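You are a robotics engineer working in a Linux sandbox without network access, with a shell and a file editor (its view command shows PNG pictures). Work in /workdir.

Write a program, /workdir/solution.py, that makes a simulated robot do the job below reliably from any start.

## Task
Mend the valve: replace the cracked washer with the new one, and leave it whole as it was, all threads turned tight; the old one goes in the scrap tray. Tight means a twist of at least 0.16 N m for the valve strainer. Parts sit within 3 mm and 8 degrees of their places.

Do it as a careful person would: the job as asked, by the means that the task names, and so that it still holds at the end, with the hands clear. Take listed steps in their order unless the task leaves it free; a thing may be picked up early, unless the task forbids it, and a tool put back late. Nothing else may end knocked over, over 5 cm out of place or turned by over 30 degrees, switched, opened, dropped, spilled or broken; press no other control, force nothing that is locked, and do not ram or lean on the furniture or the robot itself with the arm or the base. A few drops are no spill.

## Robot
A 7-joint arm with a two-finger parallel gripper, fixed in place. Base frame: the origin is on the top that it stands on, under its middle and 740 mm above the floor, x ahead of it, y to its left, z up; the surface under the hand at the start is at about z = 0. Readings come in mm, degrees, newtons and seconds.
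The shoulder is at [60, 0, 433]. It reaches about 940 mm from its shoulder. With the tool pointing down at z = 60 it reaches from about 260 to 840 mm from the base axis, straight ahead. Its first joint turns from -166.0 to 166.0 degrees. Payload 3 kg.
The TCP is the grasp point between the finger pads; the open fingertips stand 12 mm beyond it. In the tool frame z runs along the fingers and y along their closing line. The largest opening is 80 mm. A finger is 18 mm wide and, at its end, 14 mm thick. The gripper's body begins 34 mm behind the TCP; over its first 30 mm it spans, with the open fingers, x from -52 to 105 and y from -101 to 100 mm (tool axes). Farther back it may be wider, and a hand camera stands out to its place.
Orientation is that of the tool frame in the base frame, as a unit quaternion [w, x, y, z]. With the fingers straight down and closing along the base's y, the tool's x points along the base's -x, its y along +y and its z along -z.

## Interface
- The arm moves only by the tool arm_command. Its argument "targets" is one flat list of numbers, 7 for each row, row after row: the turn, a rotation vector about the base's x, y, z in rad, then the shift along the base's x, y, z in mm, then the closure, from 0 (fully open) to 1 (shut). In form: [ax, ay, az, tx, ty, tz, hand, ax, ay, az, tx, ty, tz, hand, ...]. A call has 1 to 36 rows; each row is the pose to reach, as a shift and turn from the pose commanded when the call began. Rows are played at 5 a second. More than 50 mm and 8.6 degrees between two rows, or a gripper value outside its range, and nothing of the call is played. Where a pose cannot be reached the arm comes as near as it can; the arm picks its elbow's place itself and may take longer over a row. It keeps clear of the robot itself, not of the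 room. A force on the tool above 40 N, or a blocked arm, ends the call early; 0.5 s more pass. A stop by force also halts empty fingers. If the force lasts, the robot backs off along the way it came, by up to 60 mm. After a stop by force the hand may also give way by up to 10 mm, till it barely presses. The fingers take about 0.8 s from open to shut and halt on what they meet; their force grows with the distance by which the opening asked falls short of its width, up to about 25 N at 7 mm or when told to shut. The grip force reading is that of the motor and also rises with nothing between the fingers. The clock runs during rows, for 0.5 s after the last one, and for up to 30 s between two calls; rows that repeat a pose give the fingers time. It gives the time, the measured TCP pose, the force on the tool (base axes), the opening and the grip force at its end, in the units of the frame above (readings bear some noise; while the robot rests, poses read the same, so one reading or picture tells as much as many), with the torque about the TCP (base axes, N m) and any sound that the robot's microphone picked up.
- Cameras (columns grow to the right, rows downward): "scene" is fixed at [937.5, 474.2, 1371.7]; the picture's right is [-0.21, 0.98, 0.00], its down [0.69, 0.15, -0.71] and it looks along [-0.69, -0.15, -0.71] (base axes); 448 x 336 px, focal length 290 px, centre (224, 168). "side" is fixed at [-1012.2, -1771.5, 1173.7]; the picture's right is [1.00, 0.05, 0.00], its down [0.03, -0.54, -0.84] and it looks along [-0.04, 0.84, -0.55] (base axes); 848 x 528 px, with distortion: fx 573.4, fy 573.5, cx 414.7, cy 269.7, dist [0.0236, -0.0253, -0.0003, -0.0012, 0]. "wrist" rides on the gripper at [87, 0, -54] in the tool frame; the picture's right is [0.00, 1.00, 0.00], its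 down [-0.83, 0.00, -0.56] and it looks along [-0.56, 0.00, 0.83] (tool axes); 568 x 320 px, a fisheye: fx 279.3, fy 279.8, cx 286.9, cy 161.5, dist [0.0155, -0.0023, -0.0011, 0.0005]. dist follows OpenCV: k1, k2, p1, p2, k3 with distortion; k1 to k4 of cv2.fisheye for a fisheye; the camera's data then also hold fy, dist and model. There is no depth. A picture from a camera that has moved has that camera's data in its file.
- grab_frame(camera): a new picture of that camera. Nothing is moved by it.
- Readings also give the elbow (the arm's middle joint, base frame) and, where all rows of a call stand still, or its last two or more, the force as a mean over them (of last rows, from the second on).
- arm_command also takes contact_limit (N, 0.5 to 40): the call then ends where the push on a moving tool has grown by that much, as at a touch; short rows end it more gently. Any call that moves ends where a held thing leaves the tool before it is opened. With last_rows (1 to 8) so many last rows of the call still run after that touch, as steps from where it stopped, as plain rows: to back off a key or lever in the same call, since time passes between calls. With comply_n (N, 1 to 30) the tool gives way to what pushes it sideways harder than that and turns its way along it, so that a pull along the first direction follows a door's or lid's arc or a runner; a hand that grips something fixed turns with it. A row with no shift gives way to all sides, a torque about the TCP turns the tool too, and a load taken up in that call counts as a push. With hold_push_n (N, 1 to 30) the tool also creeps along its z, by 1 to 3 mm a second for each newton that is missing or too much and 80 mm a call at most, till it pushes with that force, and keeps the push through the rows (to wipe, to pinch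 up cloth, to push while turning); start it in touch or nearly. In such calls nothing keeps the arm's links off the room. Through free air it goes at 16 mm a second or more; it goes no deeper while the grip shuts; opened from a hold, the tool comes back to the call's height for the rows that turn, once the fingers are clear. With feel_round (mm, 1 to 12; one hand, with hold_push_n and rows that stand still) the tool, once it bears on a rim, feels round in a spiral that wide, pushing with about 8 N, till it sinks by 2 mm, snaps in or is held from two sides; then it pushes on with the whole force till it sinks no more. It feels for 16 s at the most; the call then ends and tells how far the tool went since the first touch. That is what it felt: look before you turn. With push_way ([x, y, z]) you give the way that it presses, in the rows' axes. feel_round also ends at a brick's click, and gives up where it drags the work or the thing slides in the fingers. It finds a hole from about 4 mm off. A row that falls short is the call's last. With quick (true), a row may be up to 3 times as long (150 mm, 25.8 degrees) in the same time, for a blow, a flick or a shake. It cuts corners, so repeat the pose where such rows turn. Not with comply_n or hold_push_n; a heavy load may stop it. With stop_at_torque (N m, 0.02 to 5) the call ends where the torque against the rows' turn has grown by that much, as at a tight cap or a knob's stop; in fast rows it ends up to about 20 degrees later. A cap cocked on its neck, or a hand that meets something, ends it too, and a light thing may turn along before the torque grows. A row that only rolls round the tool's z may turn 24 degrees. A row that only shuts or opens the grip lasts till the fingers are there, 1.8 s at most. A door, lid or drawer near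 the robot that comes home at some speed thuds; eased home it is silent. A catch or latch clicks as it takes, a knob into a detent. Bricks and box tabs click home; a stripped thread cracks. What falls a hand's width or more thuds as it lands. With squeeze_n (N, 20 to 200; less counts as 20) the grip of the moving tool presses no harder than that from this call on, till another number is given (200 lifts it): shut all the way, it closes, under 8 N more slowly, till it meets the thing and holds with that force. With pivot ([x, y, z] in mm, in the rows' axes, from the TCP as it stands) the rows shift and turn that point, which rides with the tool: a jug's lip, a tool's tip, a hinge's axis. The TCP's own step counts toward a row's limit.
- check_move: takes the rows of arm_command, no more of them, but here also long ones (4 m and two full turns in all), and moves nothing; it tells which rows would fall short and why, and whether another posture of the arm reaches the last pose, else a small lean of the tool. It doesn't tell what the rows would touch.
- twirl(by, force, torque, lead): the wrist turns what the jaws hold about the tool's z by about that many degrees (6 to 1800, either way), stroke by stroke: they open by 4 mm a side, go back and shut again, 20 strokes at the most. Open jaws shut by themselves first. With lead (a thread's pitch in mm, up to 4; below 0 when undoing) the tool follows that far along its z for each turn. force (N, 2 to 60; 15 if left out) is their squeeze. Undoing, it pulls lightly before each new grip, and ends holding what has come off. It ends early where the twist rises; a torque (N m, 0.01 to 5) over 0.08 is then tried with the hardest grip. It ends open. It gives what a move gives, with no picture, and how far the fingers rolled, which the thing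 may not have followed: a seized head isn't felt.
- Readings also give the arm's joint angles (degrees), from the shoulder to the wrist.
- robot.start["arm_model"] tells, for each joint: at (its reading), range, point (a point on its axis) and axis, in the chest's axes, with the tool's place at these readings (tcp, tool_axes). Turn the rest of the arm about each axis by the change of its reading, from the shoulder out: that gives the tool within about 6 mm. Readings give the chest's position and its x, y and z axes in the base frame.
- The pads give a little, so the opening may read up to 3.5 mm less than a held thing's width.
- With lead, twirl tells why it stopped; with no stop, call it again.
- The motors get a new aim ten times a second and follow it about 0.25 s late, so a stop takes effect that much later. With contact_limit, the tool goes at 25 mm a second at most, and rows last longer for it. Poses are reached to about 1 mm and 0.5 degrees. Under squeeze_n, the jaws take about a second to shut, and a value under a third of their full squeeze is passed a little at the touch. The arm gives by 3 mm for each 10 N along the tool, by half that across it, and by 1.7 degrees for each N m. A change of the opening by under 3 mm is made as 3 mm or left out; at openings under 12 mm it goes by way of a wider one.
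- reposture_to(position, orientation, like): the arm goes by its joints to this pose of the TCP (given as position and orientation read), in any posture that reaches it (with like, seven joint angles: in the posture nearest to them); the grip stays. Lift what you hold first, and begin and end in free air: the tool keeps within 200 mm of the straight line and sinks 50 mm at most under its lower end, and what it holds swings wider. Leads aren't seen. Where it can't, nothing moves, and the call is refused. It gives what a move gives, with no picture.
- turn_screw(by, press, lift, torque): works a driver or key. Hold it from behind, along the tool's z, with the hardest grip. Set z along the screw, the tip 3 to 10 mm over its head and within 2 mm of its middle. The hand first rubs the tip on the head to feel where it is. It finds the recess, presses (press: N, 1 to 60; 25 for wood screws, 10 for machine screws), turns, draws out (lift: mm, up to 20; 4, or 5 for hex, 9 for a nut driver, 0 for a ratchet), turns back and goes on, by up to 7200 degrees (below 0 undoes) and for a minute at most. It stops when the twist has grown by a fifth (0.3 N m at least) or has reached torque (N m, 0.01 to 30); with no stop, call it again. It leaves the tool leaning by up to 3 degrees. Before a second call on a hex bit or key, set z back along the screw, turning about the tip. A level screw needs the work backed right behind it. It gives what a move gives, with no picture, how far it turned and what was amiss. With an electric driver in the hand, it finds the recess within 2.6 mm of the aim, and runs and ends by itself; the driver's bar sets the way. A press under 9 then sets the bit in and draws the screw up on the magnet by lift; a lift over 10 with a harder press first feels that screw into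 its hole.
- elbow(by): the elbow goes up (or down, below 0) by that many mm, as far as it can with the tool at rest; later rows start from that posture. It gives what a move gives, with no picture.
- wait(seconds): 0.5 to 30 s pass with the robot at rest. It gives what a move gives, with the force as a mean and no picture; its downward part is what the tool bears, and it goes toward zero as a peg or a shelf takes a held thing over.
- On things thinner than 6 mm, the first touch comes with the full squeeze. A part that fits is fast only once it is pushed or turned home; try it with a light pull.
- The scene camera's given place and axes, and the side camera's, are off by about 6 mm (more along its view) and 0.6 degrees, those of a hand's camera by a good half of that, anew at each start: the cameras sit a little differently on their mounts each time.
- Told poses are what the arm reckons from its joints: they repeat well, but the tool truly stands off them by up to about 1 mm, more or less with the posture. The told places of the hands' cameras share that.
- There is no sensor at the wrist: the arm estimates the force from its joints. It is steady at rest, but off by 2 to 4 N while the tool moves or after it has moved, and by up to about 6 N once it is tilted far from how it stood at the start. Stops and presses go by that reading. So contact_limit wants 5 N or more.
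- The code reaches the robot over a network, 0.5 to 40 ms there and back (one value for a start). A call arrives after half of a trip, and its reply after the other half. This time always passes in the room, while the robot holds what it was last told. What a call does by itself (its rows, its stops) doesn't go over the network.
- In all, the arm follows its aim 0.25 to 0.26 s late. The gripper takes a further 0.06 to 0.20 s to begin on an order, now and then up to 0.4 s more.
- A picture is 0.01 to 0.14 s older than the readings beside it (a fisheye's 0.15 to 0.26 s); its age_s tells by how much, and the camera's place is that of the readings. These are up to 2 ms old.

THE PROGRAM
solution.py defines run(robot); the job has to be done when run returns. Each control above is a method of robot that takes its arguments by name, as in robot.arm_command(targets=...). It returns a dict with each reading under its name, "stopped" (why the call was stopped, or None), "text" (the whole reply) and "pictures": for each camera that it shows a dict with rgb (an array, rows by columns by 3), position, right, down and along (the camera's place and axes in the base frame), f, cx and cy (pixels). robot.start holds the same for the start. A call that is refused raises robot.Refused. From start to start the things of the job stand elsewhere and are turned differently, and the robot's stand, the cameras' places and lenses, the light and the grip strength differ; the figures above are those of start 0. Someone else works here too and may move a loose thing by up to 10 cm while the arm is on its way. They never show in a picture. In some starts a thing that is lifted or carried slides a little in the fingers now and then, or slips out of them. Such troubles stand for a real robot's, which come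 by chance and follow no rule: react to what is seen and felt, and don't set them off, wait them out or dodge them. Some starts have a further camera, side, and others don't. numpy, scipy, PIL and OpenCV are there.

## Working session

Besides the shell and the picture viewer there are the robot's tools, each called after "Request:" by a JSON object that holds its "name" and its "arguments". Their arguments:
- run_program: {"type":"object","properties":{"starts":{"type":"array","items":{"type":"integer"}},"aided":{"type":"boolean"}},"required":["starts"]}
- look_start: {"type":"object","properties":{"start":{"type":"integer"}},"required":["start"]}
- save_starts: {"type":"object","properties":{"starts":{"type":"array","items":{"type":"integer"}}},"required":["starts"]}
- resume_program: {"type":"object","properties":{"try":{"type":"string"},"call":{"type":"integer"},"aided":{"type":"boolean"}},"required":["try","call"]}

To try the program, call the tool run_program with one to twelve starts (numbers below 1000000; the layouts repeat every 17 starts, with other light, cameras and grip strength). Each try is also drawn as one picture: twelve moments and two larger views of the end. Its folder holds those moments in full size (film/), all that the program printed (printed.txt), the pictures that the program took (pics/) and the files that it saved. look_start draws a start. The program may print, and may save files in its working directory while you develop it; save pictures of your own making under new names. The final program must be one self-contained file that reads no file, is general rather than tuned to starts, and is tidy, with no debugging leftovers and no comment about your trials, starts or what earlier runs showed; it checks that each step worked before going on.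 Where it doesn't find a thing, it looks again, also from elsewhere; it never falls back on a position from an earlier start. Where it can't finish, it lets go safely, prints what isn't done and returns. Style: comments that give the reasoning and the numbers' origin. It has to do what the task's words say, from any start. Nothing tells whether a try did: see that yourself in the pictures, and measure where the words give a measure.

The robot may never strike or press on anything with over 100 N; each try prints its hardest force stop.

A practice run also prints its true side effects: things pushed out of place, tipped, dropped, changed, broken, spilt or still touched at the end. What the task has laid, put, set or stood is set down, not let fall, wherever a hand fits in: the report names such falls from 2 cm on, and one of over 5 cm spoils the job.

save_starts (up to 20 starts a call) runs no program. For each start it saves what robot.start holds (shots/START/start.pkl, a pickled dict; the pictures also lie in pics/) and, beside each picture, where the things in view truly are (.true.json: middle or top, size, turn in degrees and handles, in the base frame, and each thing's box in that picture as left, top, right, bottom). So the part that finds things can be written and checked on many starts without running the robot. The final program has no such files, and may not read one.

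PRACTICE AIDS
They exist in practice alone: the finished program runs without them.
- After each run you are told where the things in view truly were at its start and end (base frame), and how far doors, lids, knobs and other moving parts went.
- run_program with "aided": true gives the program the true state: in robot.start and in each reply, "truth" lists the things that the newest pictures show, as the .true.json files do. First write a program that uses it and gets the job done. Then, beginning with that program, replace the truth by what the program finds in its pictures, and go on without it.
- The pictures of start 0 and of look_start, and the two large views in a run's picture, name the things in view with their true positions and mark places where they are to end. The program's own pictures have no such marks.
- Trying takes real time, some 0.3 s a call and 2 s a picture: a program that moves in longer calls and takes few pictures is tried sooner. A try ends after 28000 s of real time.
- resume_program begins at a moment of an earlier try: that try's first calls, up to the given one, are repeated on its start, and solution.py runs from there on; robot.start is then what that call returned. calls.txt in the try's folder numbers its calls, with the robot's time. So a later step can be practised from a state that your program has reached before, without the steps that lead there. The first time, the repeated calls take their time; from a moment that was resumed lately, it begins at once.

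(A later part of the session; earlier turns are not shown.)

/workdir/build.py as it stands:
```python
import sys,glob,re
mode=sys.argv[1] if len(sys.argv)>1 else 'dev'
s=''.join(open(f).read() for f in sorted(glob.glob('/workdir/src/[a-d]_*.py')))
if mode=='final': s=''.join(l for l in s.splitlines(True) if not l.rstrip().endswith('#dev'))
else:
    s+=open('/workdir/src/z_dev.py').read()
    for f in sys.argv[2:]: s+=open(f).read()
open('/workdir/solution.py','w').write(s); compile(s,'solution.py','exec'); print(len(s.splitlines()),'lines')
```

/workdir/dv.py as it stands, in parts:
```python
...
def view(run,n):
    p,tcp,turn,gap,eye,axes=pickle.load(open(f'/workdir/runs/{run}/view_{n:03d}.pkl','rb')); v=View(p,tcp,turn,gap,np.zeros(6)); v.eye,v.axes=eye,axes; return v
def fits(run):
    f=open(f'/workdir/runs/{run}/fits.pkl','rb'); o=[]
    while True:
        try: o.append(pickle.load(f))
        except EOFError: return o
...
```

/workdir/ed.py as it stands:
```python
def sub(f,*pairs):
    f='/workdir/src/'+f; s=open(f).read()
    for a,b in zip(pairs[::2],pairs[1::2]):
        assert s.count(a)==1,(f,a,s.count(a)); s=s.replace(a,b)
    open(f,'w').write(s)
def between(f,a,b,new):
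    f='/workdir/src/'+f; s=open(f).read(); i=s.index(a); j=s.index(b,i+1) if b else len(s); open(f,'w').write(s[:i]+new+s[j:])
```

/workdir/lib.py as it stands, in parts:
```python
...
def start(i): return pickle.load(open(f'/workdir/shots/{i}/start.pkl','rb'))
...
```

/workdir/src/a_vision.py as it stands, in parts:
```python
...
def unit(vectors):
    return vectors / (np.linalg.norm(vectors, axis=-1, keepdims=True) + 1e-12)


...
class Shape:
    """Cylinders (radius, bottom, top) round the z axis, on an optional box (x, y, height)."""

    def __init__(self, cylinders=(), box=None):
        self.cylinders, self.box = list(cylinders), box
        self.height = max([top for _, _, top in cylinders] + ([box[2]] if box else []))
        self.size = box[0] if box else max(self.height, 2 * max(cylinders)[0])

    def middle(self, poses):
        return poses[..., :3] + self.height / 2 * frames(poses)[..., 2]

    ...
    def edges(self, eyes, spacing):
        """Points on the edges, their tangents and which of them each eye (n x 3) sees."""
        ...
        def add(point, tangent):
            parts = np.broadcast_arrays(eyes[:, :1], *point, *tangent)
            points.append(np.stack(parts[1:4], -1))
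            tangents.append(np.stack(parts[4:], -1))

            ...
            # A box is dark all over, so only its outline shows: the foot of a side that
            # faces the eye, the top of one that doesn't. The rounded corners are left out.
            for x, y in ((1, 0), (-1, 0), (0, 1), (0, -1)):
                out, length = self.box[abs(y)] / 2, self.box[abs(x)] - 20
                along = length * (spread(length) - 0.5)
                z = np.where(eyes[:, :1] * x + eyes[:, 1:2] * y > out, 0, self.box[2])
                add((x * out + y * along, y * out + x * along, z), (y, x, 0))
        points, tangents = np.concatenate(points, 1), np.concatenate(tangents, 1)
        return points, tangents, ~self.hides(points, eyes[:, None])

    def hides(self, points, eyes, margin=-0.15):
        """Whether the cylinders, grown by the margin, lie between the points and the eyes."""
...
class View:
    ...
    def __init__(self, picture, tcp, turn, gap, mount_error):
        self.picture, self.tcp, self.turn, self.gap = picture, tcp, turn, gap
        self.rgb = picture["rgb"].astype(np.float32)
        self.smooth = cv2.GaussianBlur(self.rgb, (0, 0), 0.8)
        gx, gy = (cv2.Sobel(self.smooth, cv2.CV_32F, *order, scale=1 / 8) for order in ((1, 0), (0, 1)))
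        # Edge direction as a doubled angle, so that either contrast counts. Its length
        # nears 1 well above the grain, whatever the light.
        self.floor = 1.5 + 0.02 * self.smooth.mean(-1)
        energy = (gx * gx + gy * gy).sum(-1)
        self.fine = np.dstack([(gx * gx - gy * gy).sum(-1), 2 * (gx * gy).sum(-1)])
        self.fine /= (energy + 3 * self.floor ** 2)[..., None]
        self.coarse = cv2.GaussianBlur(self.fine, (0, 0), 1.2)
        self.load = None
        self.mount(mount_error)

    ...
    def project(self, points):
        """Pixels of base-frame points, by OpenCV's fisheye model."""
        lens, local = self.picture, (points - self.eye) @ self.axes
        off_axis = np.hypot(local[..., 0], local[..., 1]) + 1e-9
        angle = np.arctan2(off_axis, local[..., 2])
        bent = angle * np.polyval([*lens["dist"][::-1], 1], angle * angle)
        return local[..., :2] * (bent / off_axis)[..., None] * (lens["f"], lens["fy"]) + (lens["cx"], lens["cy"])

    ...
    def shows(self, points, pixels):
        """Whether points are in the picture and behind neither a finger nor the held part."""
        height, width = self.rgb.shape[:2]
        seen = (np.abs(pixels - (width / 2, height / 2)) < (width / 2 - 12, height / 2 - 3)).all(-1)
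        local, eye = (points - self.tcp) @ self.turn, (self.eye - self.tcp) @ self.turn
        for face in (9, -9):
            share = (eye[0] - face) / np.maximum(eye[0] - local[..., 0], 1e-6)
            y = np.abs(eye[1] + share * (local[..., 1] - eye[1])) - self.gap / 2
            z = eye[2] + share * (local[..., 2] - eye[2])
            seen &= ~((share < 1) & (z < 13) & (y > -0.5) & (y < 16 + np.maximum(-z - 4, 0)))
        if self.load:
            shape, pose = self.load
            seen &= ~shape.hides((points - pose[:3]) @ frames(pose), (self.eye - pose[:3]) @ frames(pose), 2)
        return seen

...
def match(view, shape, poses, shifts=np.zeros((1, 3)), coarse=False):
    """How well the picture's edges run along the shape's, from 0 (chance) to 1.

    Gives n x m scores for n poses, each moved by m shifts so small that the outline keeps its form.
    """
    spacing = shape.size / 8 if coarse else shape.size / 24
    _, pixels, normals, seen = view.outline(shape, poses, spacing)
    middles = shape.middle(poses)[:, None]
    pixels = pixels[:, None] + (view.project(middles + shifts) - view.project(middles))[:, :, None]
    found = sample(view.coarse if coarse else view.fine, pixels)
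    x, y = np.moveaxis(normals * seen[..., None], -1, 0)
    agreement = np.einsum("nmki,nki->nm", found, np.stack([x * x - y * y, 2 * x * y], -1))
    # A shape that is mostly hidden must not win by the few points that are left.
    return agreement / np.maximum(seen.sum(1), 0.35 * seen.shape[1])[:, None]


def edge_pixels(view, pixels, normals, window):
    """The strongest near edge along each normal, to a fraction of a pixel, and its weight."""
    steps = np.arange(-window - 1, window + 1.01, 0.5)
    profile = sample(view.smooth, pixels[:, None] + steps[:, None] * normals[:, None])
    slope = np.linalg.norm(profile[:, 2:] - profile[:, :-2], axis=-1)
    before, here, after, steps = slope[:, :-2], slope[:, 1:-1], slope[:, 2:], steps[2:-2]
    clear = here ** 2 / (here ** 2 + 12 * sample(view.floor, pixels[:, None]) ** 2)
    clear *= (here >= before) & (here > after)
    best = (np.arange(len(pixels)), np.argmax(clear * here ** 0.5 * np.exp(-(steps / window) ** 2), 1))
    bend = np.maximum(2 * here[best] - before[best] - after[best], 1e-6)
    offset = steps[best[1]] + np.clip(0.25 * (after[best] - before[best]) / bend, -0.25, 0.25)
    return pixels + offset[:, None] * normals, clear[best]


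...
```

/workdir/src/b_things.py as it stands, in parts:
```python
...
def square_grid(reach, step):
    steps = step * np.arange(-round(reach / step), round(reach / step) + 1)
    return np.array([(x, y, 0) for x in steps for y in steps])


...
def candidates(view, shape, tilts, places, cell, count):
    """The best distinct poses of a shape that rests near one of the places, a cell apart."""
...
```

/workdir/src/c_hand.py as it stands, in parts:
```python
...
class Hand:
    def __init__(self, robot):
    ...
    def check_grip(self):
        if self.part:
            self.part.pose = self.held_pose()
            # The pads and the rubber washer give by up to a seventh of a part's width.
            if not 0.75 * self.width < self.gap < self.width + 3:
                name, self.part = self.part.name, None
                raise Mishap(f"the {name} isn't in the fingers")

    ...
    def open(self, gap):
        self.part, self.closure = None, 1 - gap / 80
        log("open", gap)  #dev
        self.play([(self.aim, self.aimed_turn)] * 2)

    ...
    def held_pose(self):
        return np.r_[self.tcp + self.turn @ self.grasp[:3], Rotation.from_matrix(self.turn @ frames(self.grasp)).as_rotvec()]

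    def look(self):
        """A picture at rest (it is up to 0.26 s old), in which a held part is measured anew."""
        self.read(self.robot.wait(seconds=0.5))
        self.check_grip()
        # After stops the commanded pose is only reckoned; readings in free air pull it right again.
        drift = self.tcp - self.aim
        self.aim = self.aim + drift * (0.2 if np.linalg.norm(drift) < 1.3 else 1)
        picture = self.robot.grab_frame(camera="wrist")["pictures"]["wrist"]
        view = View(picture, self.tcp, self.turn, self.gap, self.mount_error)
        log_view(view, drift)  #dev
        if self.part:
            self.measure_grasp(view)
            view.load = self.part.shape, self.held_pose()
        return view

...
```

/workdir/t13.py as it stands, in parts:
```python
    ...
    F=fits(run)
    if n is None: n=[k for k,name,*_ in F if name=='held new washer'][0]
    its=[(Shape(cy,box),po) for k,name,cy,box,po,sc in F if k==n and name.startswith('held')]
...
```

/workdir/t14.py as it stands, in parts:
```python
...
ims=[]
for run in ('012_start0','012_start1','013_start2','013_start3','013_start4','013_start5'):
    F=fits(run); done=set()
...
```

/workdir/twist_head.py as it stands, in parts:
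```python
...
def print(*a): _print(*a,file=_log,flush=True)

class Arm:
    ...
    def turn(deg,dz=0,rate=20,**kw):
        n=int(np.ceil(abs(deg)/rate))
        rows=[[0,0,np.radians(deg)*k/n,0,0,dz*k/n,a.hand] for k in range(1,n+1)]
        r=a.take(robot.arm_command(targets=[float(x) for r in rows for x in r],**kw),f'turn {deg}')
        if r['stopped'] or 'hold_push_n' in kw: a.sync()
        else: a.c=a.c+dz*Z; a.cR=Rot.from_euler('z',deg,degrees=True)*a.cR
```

View /workdir/v/m.png

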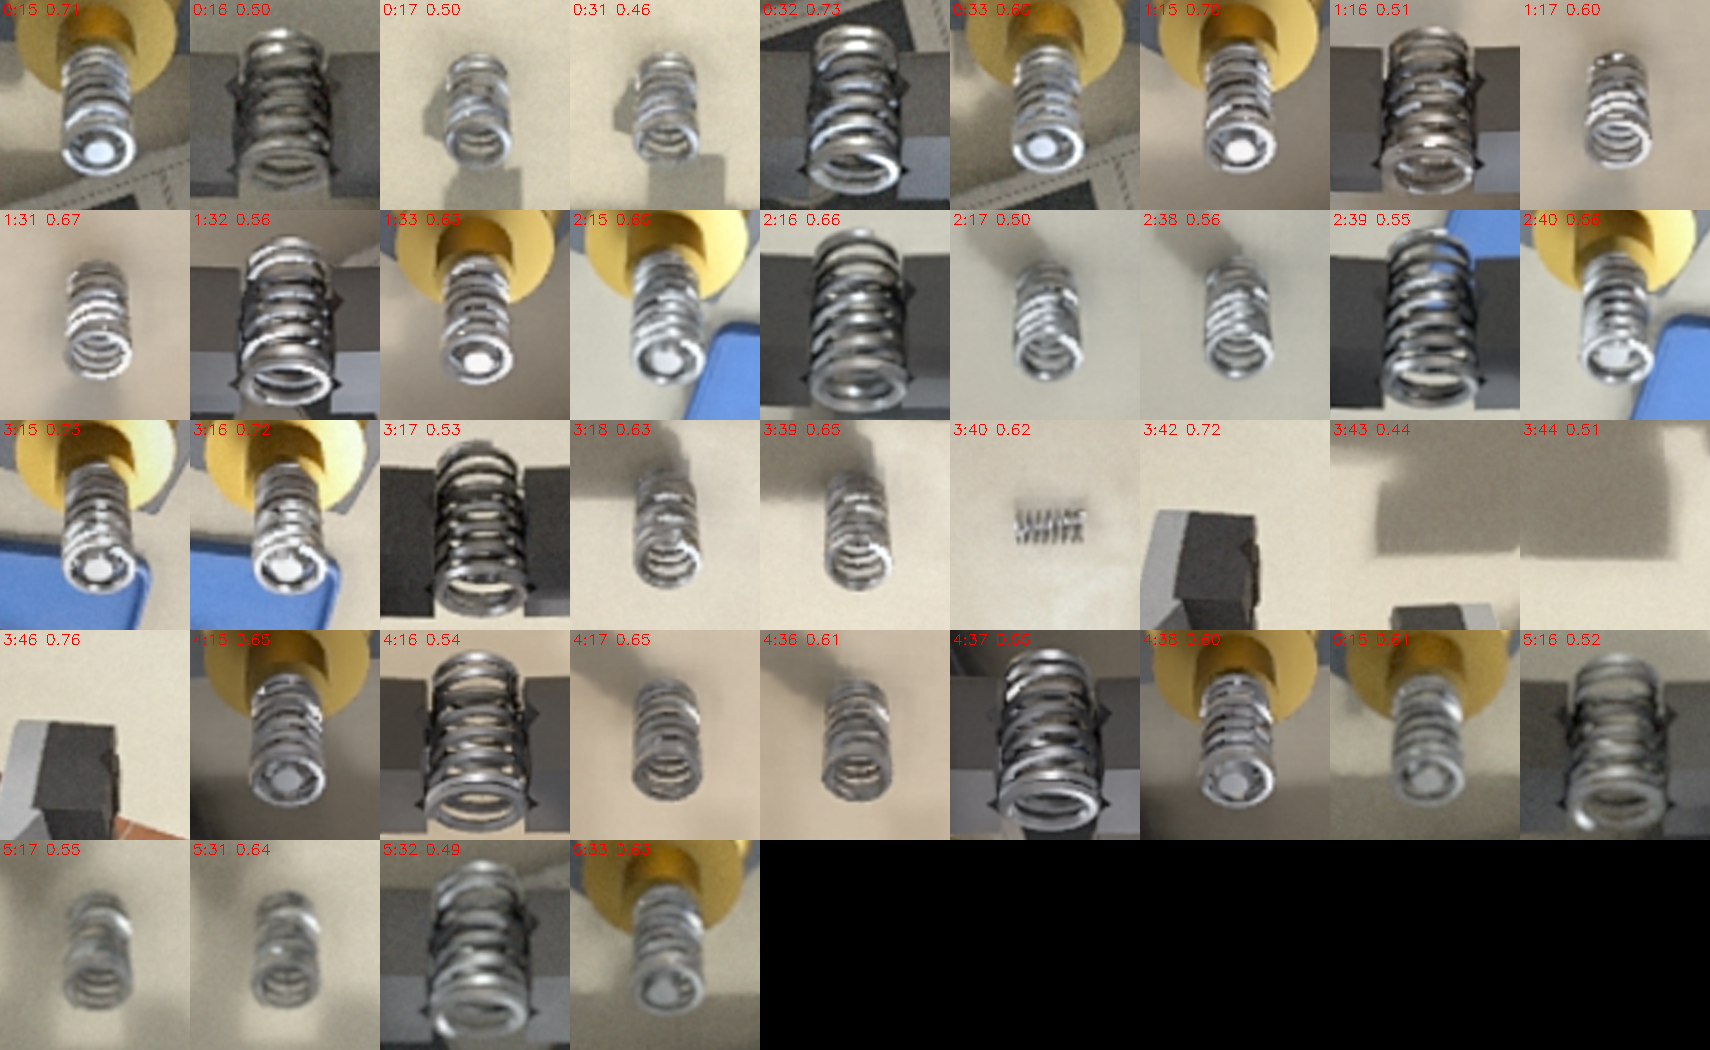

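View /workdir/runs/013_start3/film.png

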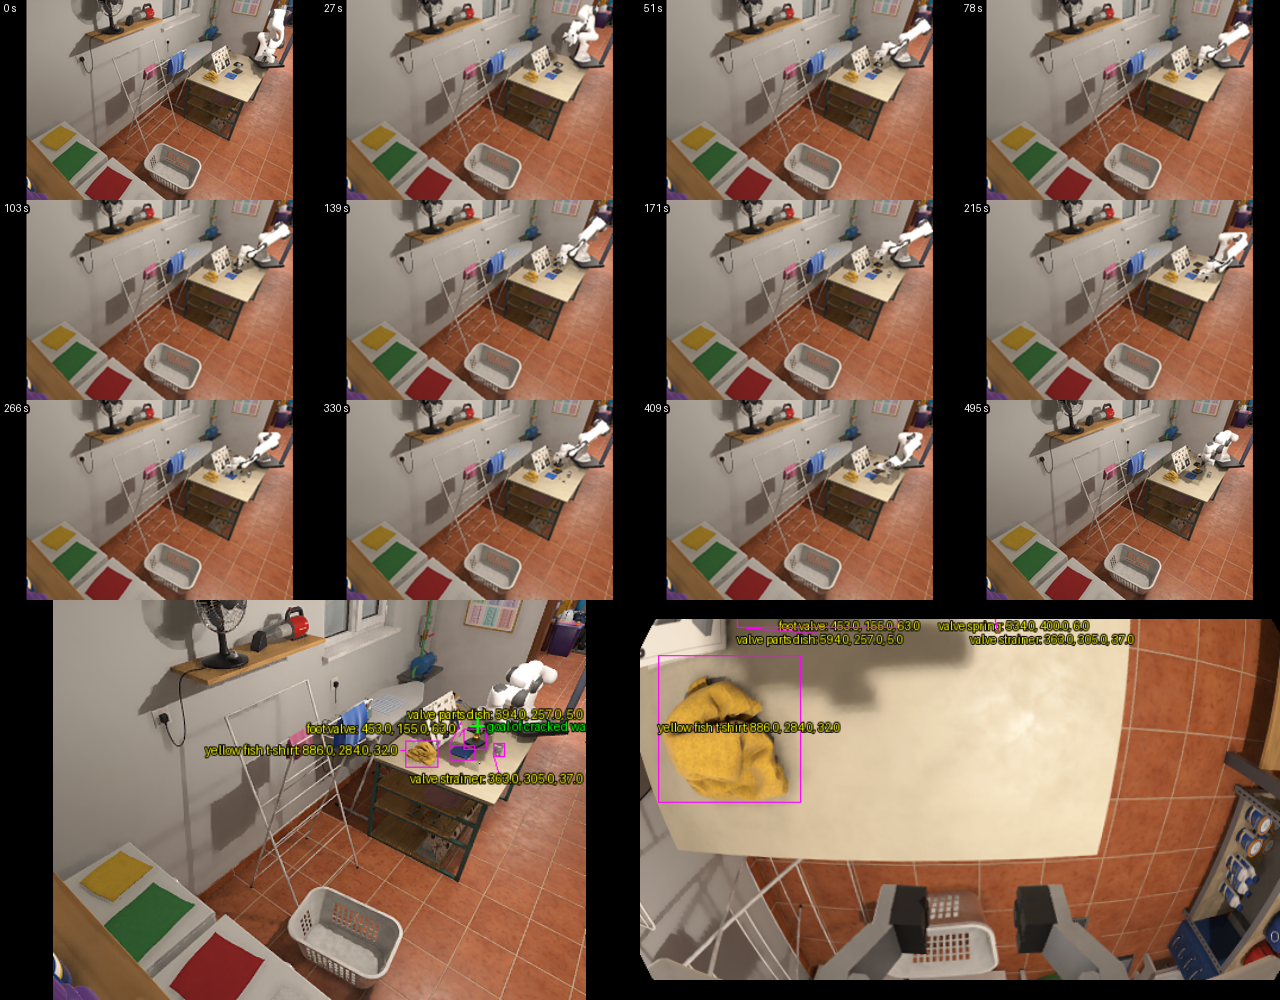

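```bash
cd /workdir && cat > t15.py <<'E'
from dv import *
import re
from scipy.optimize import least_squares
# squash of the held washer: tool-x offset pinned to 0, free scales
for run in ('012_start0','012_start1','013_start2','013_start3','013_start4','013_start5'):
    for k,name,cy,box,po,sc in [f for f in fits(run) if f[1]=='held new washer'][:2]+[f for f in fits(run) if f[1]=='held cracked washer'][:1]:
        v=view(run,k); a=np.radians(np.arange(0,360,4))
        def pts(p):
            y,z,sx,sy,h,hx,hy=p; o=[]
            for r,zz,m in ((16.5,0,np.cos(a)>.25),(16.5,h,np.abs(np.sin(a))<2),(4,h,np.abs(np.sin(a))<2)):
                fx,fy=(sx,sy) if r>5 else (hx,hy)
                o.append(np.c_[r*fx*np.cos(a),y+r*fy*np.sin(a),(z-zz)+0*a][m])
            return v.tcp+np.concatenate(o)@v.turn.T
        g=(po[:3]-v.tcp)@v.turn
        p=np.array([g[1],g[2]+g[0]*.73,1,.97,9,1,1])
        for w in (3,3,2,2,1.5,1.5):
            P=pts(p); px=v.project(P); a+=1e-3; n=unit(v.project(pts(p))-px)[:,::-1]*(1,-1); a-=1e-3
            f,wt=edge_pixels(v,px,n,w); wt=wt*v.shows(P,px)
            r=least_squares(lambda p:wt*((v.project(pts(p))-f)*n).sum(1),p,loss='cauchy',f_scale=.4); p=r.x
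        print(run,k,name[5:8],'gap',v.gap,'old',g,'new',p.round(3).tolist(),np.sqrt((r.fun**2).mean()).round(2))
E
python t15.py
cat > solution.py <<'E'
import numpy as np
def run(robot):
    for t in ([0,0,0,0,0,-50,0], [0,0,0,0,0,-50,0, 0,0,0,0,600,-50,0, 0,0,0,0,0,0,0],[1.2,0,0,0,0,-100,0],[-1.2,0,0,0,0,-100,0],[0,1.2,0,0,0,-100,0],[0,-1.2,0,0,0,-100,0]):
        r=robot.check_move(targets=t); print({k:v for k,v in r.items() if k!='pictures'})
E
```

```text
012_start0 26 new gap 29.7 old [-0.2   0.16 16.92] new [-0.069, 16.917, 1.026, 0.945, 9.167, 1.073, 0.972] 0.2
012_start0 22 cra gap 31.6 old [-0.54 -0.02 16.93] new [-0.021, 16.593, 1.003, 0.985, 9.086, 1.022, 1.028] 0.2
012_start1 26 new gap 29.2 old [-0.58  0.21 16.66] new [0.134, 15.707, 1.102, 0.932, 8.047, 1.141, 0.977] 0.32
012_start1 22 cra gap 31.8 old [ 0.08  0.09 16.52] new [0.07, 16.68, 1.009, 0.997, 9.162, 1.047, 1.035] 0.19
013_start2 26 new gap 28.6 old [-3.04 -0.11 16.33] new [-0.068, 14.311, 0.988, 0.896, 9.054, 1.012, 0.914] 0.2
013_start2 27 new gap 28.6 old [-3.17 -0.17 17.03] new [-0.021, 14.96, 0.996, 0.9, 9.054, 1.02, 0.908] 0.25
013_start2 22 cra gap 31.6 old [-0.78 -0.11 16.81] new [-0.121, 16.276, 0.999, 0.987, 9.075, 1.017, 1.03] 0.26
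013_start3 27 new gap 28.2 old [-1.85  0.39 15.96] new [0.279, 14.611, 0.998, 0.897, 9.028, 1.034, 0.92] 0.24
013_start3 28 new gap 28.2 old [-3.35  0.36 17.21] new [0.117, 14.912, 1.0, 0.9, 9.081, 1.043, 0.923] 0.22
013_start3 23 cra gap 31.4 old [-0.08 -0.11 16.89] new [-0.023, 16.94, 1.002, 0.99, 9.138, 1.035, 1.034] 0.23
013_start4 26 new gap 29.8 old [-0.54 -0.1  14.95] new [-0.057, 14.577, 1.011, 0.935, 9.015, 1.037, 0.956] 0.22
013_start4 22 cra gap 31.6 old [ 0.36  0.03 16.14] new [0.038, 16.412, 1.019, 0.999, 9.045, 1.043, 1.027] 0.23
013_start5 26 new gap 29.4 old [-0.26  0.05 15.03] new [0.016, 14.591, 1.017, 0.916, 8.746, 1.023, 0.921] 0.18
013_start5 22 cra gap 31.5 old [ 0.25 -0.25 16.91] new [-0.221, 17.196, 1.012, 0.995, 9.17, 1.043, 1.011] 0.22
```

Request:
{"name": "run_program", "arguments": {"starts": [0], "aided": true}}

```text
start 0: the program ran to its end; ended at 0 s after 6 calls; force stops 0; side effects: none; picture: runs/014_start0/film.png
truly, at the start (base frame, mm): foot valve middle [176.0, 492.0, 63.0], turned 13.0 degrees; new washer middle [49.0, 372.0, 9.0], turned -35.0 degrees; valve strainer middle [176.0, 492.0, 95.0], turned 13.0 degrees; scrap tray inside top [292.0, 625.0, 4.0], turned 18.0 degrees; foot valve leaflet middle [12.0, 622.0, 133.0], turned 43.0 degrees; valve parts dish middle [49.0, 372.0, 5.0], turned 55.0 degrees; yellow fish t-shirt middle [-250.0, 352.0, 32.0], its own corners (two of the hem, then the upper outer ends) [[-232.0, 346.0, 21.0], [-242.0, 364.0, 1.0], [-306.0, 323.0, 1.0], [-193.0, 443.0, 8.0]], the middle of its top edge [-291.0, 399.0, 1.0], 19% lying open; scrap tray middle [292.0, 625.0, 13.0], turned 18.0 degrees
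truly, at the end (base frame, mm): foot valve middle [176.0, 492.0, 63.0], turned 13.0 degrees; new washer middle [49.0, 372.0, 9.0], turned -35.0 degrees; valve strainer middle [176.0, 492.0, 95.0], turned 13.0 degrees; scrap tray inside top [292.0, 625.0, 4.0], turned 18.0 degrees; foot valve leaflet middle [12.0, 622.0, 133.0], turned 43.0 degrees; valve parts dish middle [49.0, 372.0, 5.0], turned 55.0 degrees; yellow fish t-shirt middle [-250.0, 352.0, 32.0], its own corners (two of the hem, then the upper outer ends) [[-232.0, 346.0, 21.0], [-242.0, 364.0, 1.0], [-306.0, 323.0, 1.0], [-193.0, 443.0, 8.0]], the middle of its top edge [-291.0, 399.0, 1.0], 19% lying open; scrap tray middle [292.0, 625.0, 13.0], turned 18.0 degrees
.0, 131.0]}, {'name': 'scrap tray inside', 'top': [292.0, 625.0, 4.0], 'size': [100.0, 100.0], 'yaw': 18.0}, {'name': 'foot valve leaflet', 'centre': [12.0, 622.0, 133.0], 'size': [420.0, 193.0, 265.0], 'yaw': 43.0, 'tilt': 0, 'foot_top_z': [0.0, 265.0]}, {'name': 'valve parts dish', 'centre': [49.0, 372.0, 5.0], 'size': [140.0, 130.0, 10.0], 'yaw': 55.0, 'tilt': 0, 'foot_top_z': [0.0, 10.0]}, {'name': 'yellow fish t-shirt', 'centre': [-250.0, 352.0, 32.0], 'corners': [[-215.0, 455.0, 11.0], [-360.0, 382.0, 7.0], [-244.0, 232.0, 3.0], [-159.0, 334.0, 3.0]], 'top_z': 103.0, 'own_corners': [[-232.0, 346.0, 21.0], [-242.0, 364.0, 1.0], [-306.0, 323.0, 1.0], [-193.0, 443.0, 8.0]], 'lies_open': 0.19, 'neck': [-291.0, 399.0, 1.0]}, {'name': 'scrap tray', 'centre': [292.0, 625.0, 13.0], 'size': [110.0, 110.0, 25.0], 'yaw': 18.0, 'tilt': 0, 'foot_top_z': [0.0, 25.0]}]}
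{'stopped': None, 'text': "would fall short: row 1 (row 1: the arm would meet the robot's body; short by 55.0 mm and 37.0 degrees; another posture of the arm reaches the last pose)", 'would fall short': "row 1 (row 1: the arm would meet the robot's body; short by 55.0 mm and 37.0 degrees; another posture of the arm reaches the last pose)", 'truth': [{'name': 'foot valve', 'centre': [176.0, 492.0, 63.0], 'size': [120.0, 100.0, 125.0], 'yaw': 13.0, 'tilt': 0, 'foot_top_z': [0.0, 125.0]}, {'name': 'new washer', 'centre': [49.0, 372.0, 9.0], 'size': [33.0, 33.0, 9.0], 'yaw': -35.0, 'tilt': 0, 'foot_top_z': [4.0, 13.0]}, {'name': 'valve strainer', 'centre': [176.0, 492.0, 95.0], 'size': [52.0, 52.0, 73.0], 'yaw': 13.0, 'tilt': 0, 'foot_top_z': [58.0, 131.0]}, {'name': 'scrap tray inside', 'top': [292.0, 625.0, 4.0], 'size': [100.0, 100.0], 'yaw': 18.0}, {'name': 'foot valve leaflet', 'centre': [12.0, 622.0, 133.0], 'size': [420.0, 193.0, 265.0], 'yaw': 43.0, 'tilt': 0, 'foot_top_z': [0.0, 265.0]}, {'name': 'valve parts dish', 'centre': [49.0, 372.0, 5.0], 'size': [140.0, 130.0, 10.0], 'yaw': 55.0, 'tilt': 0, 'foot_top_z': [0.0, 10.0]}, {'name': 'yellow fish t-shirt', 'centre': [-250.0, 352.0, 32.0], 'corners': [[-215.0, 455.0, 11.0], [-360.0, 382.0, 7.0], [-244.0, 232.0, 3.0], [-159.0, 334.0, 3.0]], 'top_z': 103.0, 'own_corners': [[-232.0, 346.0, 21.0], [-242.0, 364.0, 1.0], [-306.0, 323.0, 1.0], [-193.0, 443.0, 8.0]], 'lies_open': 0.19, 'neck': [-291.0, 399.0, 1.0]}, {'name': 'scrap tray', 'centre': [292.0, 625.0, 13.0], 'size': [110.0, 110.0, 25.0], 'yaw': 18.0, 'tilt': 0, 'foot_top_z': [0.0, 25.0]}]}
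```

```bash
cd /workdir && python build.py dev; sed "s/, 'truth'.*//" runs/014_start0/printed.txt | cut -c1-420; python - <<'E'
import pickle,glob
f=sorted(glob.glob('/workdir/shots/*/start.pkl'))[0]; s=pickle.load(open(f,'rb')); print(s['arm_model']); print(s.keys())
E
python dv.py f 013_start3 41 42
```

```text
1036 lines
{'stopped': None, 'text': 'every row is in reach', 'every row is in reach': ''
{'stopped': None, 'text': 'would fall short: row 2, 3 (row 2: the arm is stretched; short by 311.0 mm and 0.0 degrees; another posture of the arm reaches the last pose)', 'would fall short': 'row 2, 3 (row 2: the arm is stretched; short by 311.0 mm and 0.0 degrees; another posture of the arm reaches the last pose)'
{'stopped': None, 'text': 'would fall short: row 1 (row 1: joint 6 at its end (1 is at the shoulder); short by 41.0 mm and 27.0 degrees; no clear posture reaches the last pose from here; it does with the tool turned by [0.0, 5.0, 14.0] degrees about the base axes)', 'would fall short': 'row 1 (row 1: joint 6 at its end (1 is at the shoulder); short by 41.0 mm and 27.0 degrees; no clear posture reaches the last pose f
{'stopped': None, 'text': 'every row is in reach', 'every row is in reach': ''
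{'stopped': None, 'text': 'every row is in reach', 'every row is in reach': ''
{'stopped': None, 'text': "would fall short: row 1 (row 1: the arm would meet the robot's body; short by 55.0 mm and 37.0 degrees; another posture of the arm reaches the last pose)", 'would fall short': "row 1 (row 1: the arm would meet the robot's body; short by 55.0 mm and 37.0 degrees; another posture of the arm reaches the last pose)"
{'at': [99.9, 5.85, -5.41, 132.65, 0.87, 41.53, 93.83], 'range': [[-164.0, 164.0], [-99.0, 99.0], [-164.0, 164.0], [6.0, 174.0], [-164.0, 164.0], [-33.0, 179.0], [-209.0, 119.0]], 'point': [[60.0, 0.0, 0.0], [60.0, 0.0, 0.0], [54.5, 31.7, 314.4], [48.1, 113.6, 306.0], [25.4, 429.1, 73.2], [25.4, 429.1, 73.2], [19.5, 516.9, -33.8]], 'axis': [[0.0, 0.0, 1.0], [-0.9851, -0.1719, 0.0], [-0.0175, 0.1004, 0.9948], [-0.9969, -0.0786, -0.0096], [-0.045, 0.6614, -0.7487], [-0.9977, -0.0673, 0.0005], [-0.0005, -0.0002, -1.0]], 'slides': [False, False, False, False, False, False, False], 'tcp': [19.4, 516.8, -133.8], 'tool_axes': [[-1.0, -0.0005, 0.0005], [-0.0005, 1.0, -0.0002], [-0.0005, -0.0002, -1.0]]}
dict_keys(['stopped', 'text', 'time', 'position', 'orientation', 'ft_force', 'torque', 'finger_gap', 'grip_force', 'joint angles', 'elbow', 'chest position', 'chest axes', 'pictures', 'arm_model'])
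```

View /workdir/v/m.png

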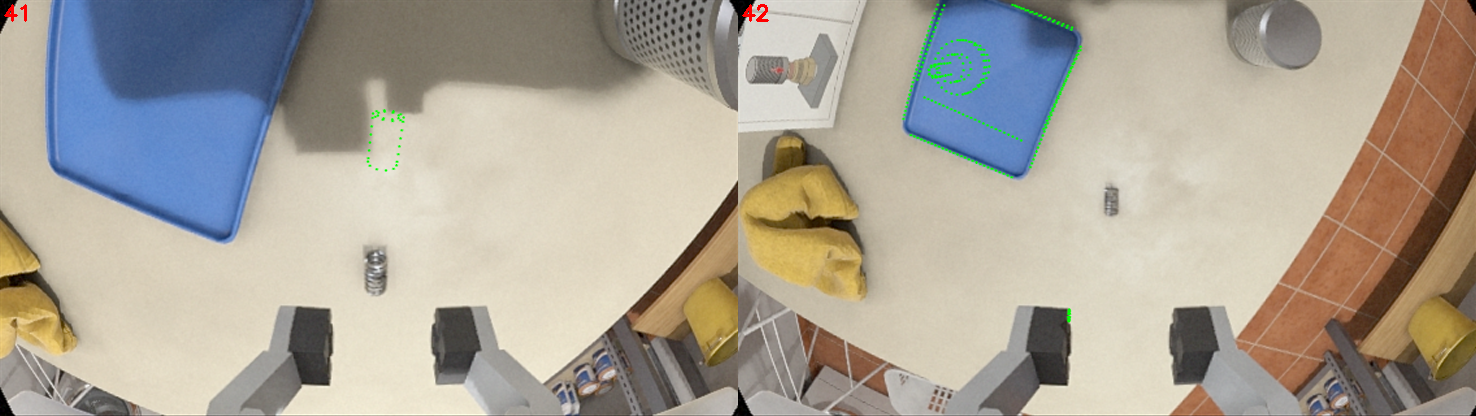

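```bash
cd /workdir && python - <<'E'
from ed import *
sub('a_vision.py',
'''    def __init__(self, cylinders=(), box=None):
        self.cylinders, self.box = list(cylinders), box
''','''    def __init__(self, cylinders=(), box=None, coils=None, squash=1.0):
        self.cylinders, self.box = list(cylinders), box
        self.coils = coils  # a second shape: the lines that show inside the outline
        self.squash = squash  # how much of its width along y is left in a grip
''',
'''        return points, tangents, ~self.hides(points, eyes[:, None])
''','''        scale = (1, self.squash, 1)
        return points * scale, tangents * scale, ~self.hides(points, eyes[:, None])
''',
'''        self.load = None
''','''        self.screens = []  # shapes and poses of known things that hide what is behind them
''',
'''behind neither a finger nor the held part''','''behind neither a finger nor a known thing''',
'''            seen &= ~((share < 1) & (z < 13) & (y > -0.5) & (y < 16 + np.maximum(-z - 4, 0)))
        if self.load:
            shape, pose = self.load
''','''            # A held part shows right up to the pads; farther things stay clear of their blurred edges.
            margin = 0.3 + 4 * (1 - share)
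            seen &= ~((share < 1) & (z < 12.5 + margin) & (y > -margin) & (y < 15 + margin + np.maximum(-z - 4, 0)))
        for shape, pose in self.screens:
''')
sub('c_hand.py','''            view.load = self.part.shape, self.held_pose()
''','''            self.part.pose = self.held_pose()
''')
E
cat > t16.py <<'E'
from dv import *
CO=Shape([(5.5,z,z) for z in (5,8.7,12.5,16.3,20)])
for run in ('012_start0','013_start2','013_start3','013_start5'):
    F=fits(run); done=set()
    for k,name,cy,box,po,sc in F:
        if 'spring' in name and k not in done and sc>.4:
            done.add(k); v=view(run,k)
            print(run,k,name,round(sc,2),np.array([match(v,SPRING,po[None]).item(),match(v,CO,po[None]).item(),match(v,SPRING,po[None],coarse=True).item(),match(v,CO,po[None],coarse=True).item()]))
for k in (41,42,46):
    v=view('013_start3',k); c=np.array([534,400,0.]); cell=12*np.linalg.norm(v.eye-c)/280
    pl=c+square_grid(240,cell); pl=pl[v.shows(pl,v.project(pl))]
    t=time.time(); R=candidates(v,SPRING,(0,90),pl,cell,12)
    for sc,po in sorted((settle(v,SPRING,p) for p in R),key=lambda f:-f[0])[:8]:
        print(k,round(sc,2),SPRING.middle(po),v.project(po[:3]).round(),np.array([match(v,CO,po[None]).item(),match(v,SPRING,po[None],coarse=True).item(),match(v,CO,po[None],coarse=True).item()]))
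E
python t16.py
```

```text
012_start0 15 spring 0.71 [0.71 0.16 0.56 0.17]
012_start0 16 held spring 0.5 [0.52 0.19 0.41 0.19]
012_start0 17 spring 0.5 [0.5  0.1  0.41 0.12]
012_start0 31 spring 0.46 [0.46 0.19 0.39 0.18]
012_start0 32 held spring 0.73 [0.73 0.2  0.56 0.18]
012_start0 33 spring 0.65 [0.65 0.1  0.5  0.11]
013_start2 15 spring 0.65 [0.65 0.05 0.52 0.08]
013_start2 16 held spring 0.66 [0.69 0.16 0.55 0.14]
013_start2 17 spring 0.5 [0.5  0.07 0.41 0.07]
013_start2 38 spring 0.56 [0.56 0.09 0.44 0.1 ]
013_start2 39 held spring 0.55 [0.55 0.18 0.45 0.2 ]
013_start2 40 spring 0.56 [0.56 0.08 0.46 0.11]
013_start3 15 spring 0.73 [0.73 0.11 0.61 0.16]
013_start3 16 spring 0.72 [0.72 0.07 0.58 0.11]
013_start3 17 held spring 0.53 [0.54 0.13 0.43 0.16]
013_start3 18 spring 0.63 [0.63 0.17 0.52 0.19]
013_start3 39 spring 0.65 [0.65 0.06 0.53 0.16]
013_start3 40 spring 0.62 [ 0.62 -0.33  0.44 -0.23]
013_start3 42 spring 0.72 [0. 0. 0. 0.]
013_start3 43 spring 0.44 [ 0.44 -0.04  0.39 -0.02]
013_start3 44 spring 0.51 [ 0.51 -0.08  0.47 -0.05]
013_start3 46 spring 0.76 [0. 0. 0. 0.]
013_start5 15 spring 0.61 [0.61 0.26 0.5  0.19]
013_start5 16 held spring 0.52 [0.52 0.1  0.43 0.16]
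013_start5 17 spring 0.55 [0.55 0.17 0.47 0.18]
013_start5 31 spring 0.64 [0.64 0.18 0.52 0.17]
013_start5 32 held spring 0.49 [0.5  0.19 0.35 0.2 ]
013_start5 33 spring 0.63 [0.63 0.12 0.5  0.12]
41 0.63 [309.57 348.46   6.49] [560.  46.] [-0.02  0.47  0.04]
41 0.63 [310.05 349.34   6.54] [549.  77.] [-0.01  0.47  0.04]
41 0.63 [309.93 349.42   6.54] [549.  77.] [-0.01  0.47  0.04]
41 0.62 [533.93 398.09   6.46] [289. 221.] [0.14 0.53 0.11]
41 0.62 [533.73 397.62   6.41] [288. 197.] [0.13 0.52 0.11]
41 0.6 [531.87 392.62  11.93] [288. 198.] [0.15 0.49 0.14]
41 0.54 [318.15 344.61   6.5 ] [543.  73.] [-0.06  0.44 -0.05]
41 0.53 [330.32 336.52   6.45] [542.  34.] [0.09 0.42 0.03]
42 0.67 [533.9  399.06   6.5 ] [286. 164.] [ 0.07  0.47 -0.01]
42 0.67 [533.51 398.09   6.54] [288. 144.] [ 0.07  0.47 -0.01]
42 0.58 [534.85 400.83  11.98] [287. 154.] [0.21 0.47 0.17]
42 0.56 [521.1  216.06   6.52] [229.  11.] [0.43 0.41 0.35]
42 0.53 [589.08 172.98   6.54] [164.   6.] [0.   0.38 0.  ]
42 0.51 [531.71 393.35  11.99] [287. 148.] [0.23 0.44 0.17]
42 0.46 [594.71 172.07   6.52] [161.   7.] [0.15 0.38 0.12]
42 0.45 [511.34 255.9   11.98] [257.  31.] [0.3  0.4  0.26]
46 0.48 [401.85 608.87   6.49] [458. 166.] [-0.24  0.34 -0.14]
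46 0.44 [541.42 396.01   6.48] [322.   8.] [-0.06  0.34 -0.01]
46 0.4 [538.07 397.26   6.49] [332.  30.] [0.11 0.29 0.05]
46 0.38 [528.4  404.06   6.47] [337.  12.] [0.15 0.23 0.11]
46 0.37 [528.36 404.09   6.47] [337.  12.] [0.14 0.23 0.1 ]
46 0.34 [420.12 590.75   6.35] [446. 158.] [-0.21  0.27 -0.11]
46 0.34 [403.22 573.74   6.36] [465. 127.] [-0.13  0.24 -0.07]
46 0.34 [528.68 405.5    6.51] [342.  35.] [0.12 0.2  0.11]
```

```bash
cd /workdir && python - <<'E'
from ed import *
sub('a_vision.py',
'''box=None, coils=None, squash''','''box=None, squash''',
'''        self.coils = coils  # a second shape: the lines that show inside the outline
''','')
between('a_vision.py','''    x, y = np.moveaxis(normals * seen''','''

def edge_pixels''','''    x, y = np.moveaxis(normals, -1, 0)
    doubled = np.stack([x * x - y * y, 2 * x * y], -1)
    # The worst of four edge directions counts, or any rim or shadow would pass for half a shape.
    weights = 1 + doubled @ [[1, 0, -1, 0], [0, 1, 0, -1]]
    # Nor must a shape that is mostly hidden win by the few points that are left.
    least = 0.3 * weights.sum(1, keepdims=True)
    weights *= seen[..., None]
    weights /= np.maximum(weights.sum(1, keepdims=True), least)
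    return (np.einsum("nmki,nki->nmk", found, doubled) @ weights).min(-1)
''')
E
cat > t17.py <<'E'
from dv import *
import collections
R=collections.defaultdict(list)
for run in ('012_start0','012_start1','013_start2','013_start3','013_start4','013_start5'):
    F=fits(run); done=set()
    for k,name,cy,box,po,sc in F:
        if (k,name) not in done and sc>.4:
            done.add((k,name)); v=view(run,k)
            R[name].append((round(match(v,Shape(cy,box),po[None]).item(),2),round(sc,2),run[-1]+':'+str(k)))
for n,l in R.items():
    l.sort(); print(n,len(l),'median',l[len(l)//2][:2],' '.join(f'{a}/{b}@{c}' for a,b,c in l[:9]))
for k in (40,41,42,46):
    v=view('013_start3',k); c=np.array([534,400,0.]); cell=12*np.linalg.norm(v.eye-c)/280
    pl=c+square_grid(240,cell); pl=pl[v.shows(pl,v.project(pl))]
    t=time.time(); R=candidates(v,SPRING,(0,90),pl,cell,12); print(time.time()-t)
    for sc,po in sorted((settle(v,SPRING,p) for p in R),key=lambda f:-f[0])[:7]:
        print(k,round(sc,2),SPRING.middle(po),v.project(po[:3]).round())
E
python t17.py
```

```text
valve 115 median (0.73, 0.74) 0.47/0.71@1:35 0.47/0.82@5:35 0.52/0.78@0:35 0.53/0.74@2:42 0.54/0.81@4:40 0.56/0.63@1:33 0.58/0.64@0:33 0.58/0.65@3:9 0.59/0.62@1:30
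dish 20 median (0.87, 0.92) 0.19/0.91@5:5 0.19/0.92@4:3 0.26/0.54@4:1 0.31/0.57@3:5 0.47/0.86@5:1 0.67/0.92@0:3 0.7/0.91@4:5 0.74/0.88@0:1 0.76/0.95@3:3
scrap tray 25 median (0.68, 0.93) -0.0/0.63@4:5 0.14/0.95@5:3 0.32/0.66@0:5 0.34/0.89@4:1 0.35/0.63@5:5 0.41/0.72@3:23 0.45/0.89@3:1 0.51/0.74@3:3 0.51/0.77@4:3
strainer 22 median (0.63, 0.71) 0.51/0.58@4:14 0.51/0.59@1:14 0.52/0.58@4:39 0.53/0.59@1:34 0.54/0.58@2:41 0.55/0.58@2:14 0.58/0.6@5:34 0.58/0.63@3:14 0.59/0.62@5:14
held strainer 11 median (0.62, 0.63) 0.49/0.53@0:13 0.5/0.55@5:35 0.55/0.59@1:35 0.58/0.61@5:13 0.61/0.63@1:13 0.62/0.63@4:13 0.62/0.68@3:13 0.63/0.68@4:40 0.64/0.67@2:42
spring 29 median (0.54, 0.63) 0.0/0.72@3:42 0.0/0.76@3:46 0.36/0.44@3:43 0.37/0.46@0:31 0.41/0.51@3:44 0.43/0.5@2:17 0.46/0.5@0:17 0.47/0.56@2:40 0.47/0.63@3:18
held spring 11 median (0.48, 0.56) 0.4/0.49@5:32 0.45/0.53@3:17 0.46/0.55@2:39 0.48/0.51@1:16 0.48/0.54@4:16 0.48/0.56@1:32 0.49/0.52@5:16 0.49/0.55@4:37 0.5/0.5@0:16
poppet 29 median (0.7, 0.77) 0.41/0.43@4:31 0.6/0.63@5:18 0.6/0.63@5:30 0.61/0.64@4:18 0.62/0.65@4:35 0.66/0.67@0:30 0.67/0.69@0:18 0.67/0.69@2:18 0.67/0.69@3:38
held poppet 12 median (0.7, 0.83) 0.5/0.71@2:19 0.61/0.75@1:19 0.67/0.72@0:19 0.67/0.83@2:36 0.7/0.76@5:29 0.7/0.8@4:19 0.7/0.83@1:29 0.72/0.79@0:29 0.73/0.78@5:19
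cracked washer 12 median (0.72, 0.74) 0.62/0.67@5:21 0.62/0.68@3:22 0.62/0.7@4:21 0.62/0.73@0:21 0.67/0.71@2:21 0.67/0.74@1:21 0.72/0.74@2:24 0.77/0.8@5:24 0.77/0.81@0:24
held cracked washer 12 median (0.56, 0.73) 0.2/0.42@0:23 0.44/0.59@0:22 0.49/0.64@3:23 0.5/0.61@1:22 0.52/0.57@3:24 0.55/0.69@2:23 0.56/0.73@1:23 0.57/0.6@5:22 0.58/0.65@2:22
new washer 12 median (0.88, 0.91) 0.63/0.7@3:35 0.65/0.73@5:27 0.67/0.74@0:27 0.69/0.74@4:27 0.7/0.75@1:27 0.7/0.76@2:34 0.88/0.91@5:25 0.89/0.91@0:25 0.91/0.91@4:25
held new washer 20 median (0.59, 0.79) 0.51/0.66@5:26 0.51/0.74@3:27 0.56/0.68@0:26 0.56/0.73@1:26 0.56/0.78@3:34 0.57/0.72@2:32 0.57/0.73@2:31 0.58/0.73@2:33 0.58/0.74@2:30
6.054480314254761
40 0.54 [514.16 349.47   6.5 ] [300.  90.]
40 0.54 [514.96 348.84   6.53] [272.  90.]
40 0.51 [515.02 349.97   6.45] [273.  93.]
40 0.37 [350.36 607.71   6.56] [461. 222.]
40 0.37 [350.57 607.     6.52] [456. 214.]
40 0.3 [322.71 612.4    6.39] [468. 219.]
40 0.3 [281.88 539.04   6.59] [497. 175.]
8.220057249069214
41 0.5 [408.13 618.67   6.48] [453. 289.]
41 0.45 [533.93 398.09   6.46] [289. 221.]
41 0.45 [533.58 397.22   6.48] [288. 196.]
41 0.45 [531.45 392.97  11.89] [289. 198.]
41 0.44 [291.11 605.8    6.36] [516. 261.]
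41 0.41 [404.86 624.41   6.57] [444. 298.]
41 0.41 [534.41 396.99   6.51] [285. 220.]
4.329285621643066
42 0.55 [533.52 398.03   6.56] [288. 144.]
42 0.55 [533.95 398.99   6.51] [286. 164.]
42 0.53 [533.98 398.87   6.51] [287. 164.]
42 0.41 [516.58 251.92   6.53] [262.  31.]
42 0.41 [517.35 251.38   6.49] [239.  27.]
42 0.37 [514.25 252.57   6.49] [243.  24.]
42 0.36 [376.11 273.34   6.49] [383.  15.]
3.187680959701538
46 0.39 [397.96 611.28   6.49] [470. 152.]
46 0.39 [401.81 608.93   6.46] [458. 166.]
46 0.35 [389.01 621.45   6.43] [465. 171.]
46 0.35 [388.44 620.6    6.54] [475. 156.]
46 0.31 [403.3  573.62   6.45] [465. 127.]
46 0.31 [420.2  590.65   6.43] [446. 158.]
46 0.3 [419.46 589.96   6.42] [456. 142.]
```

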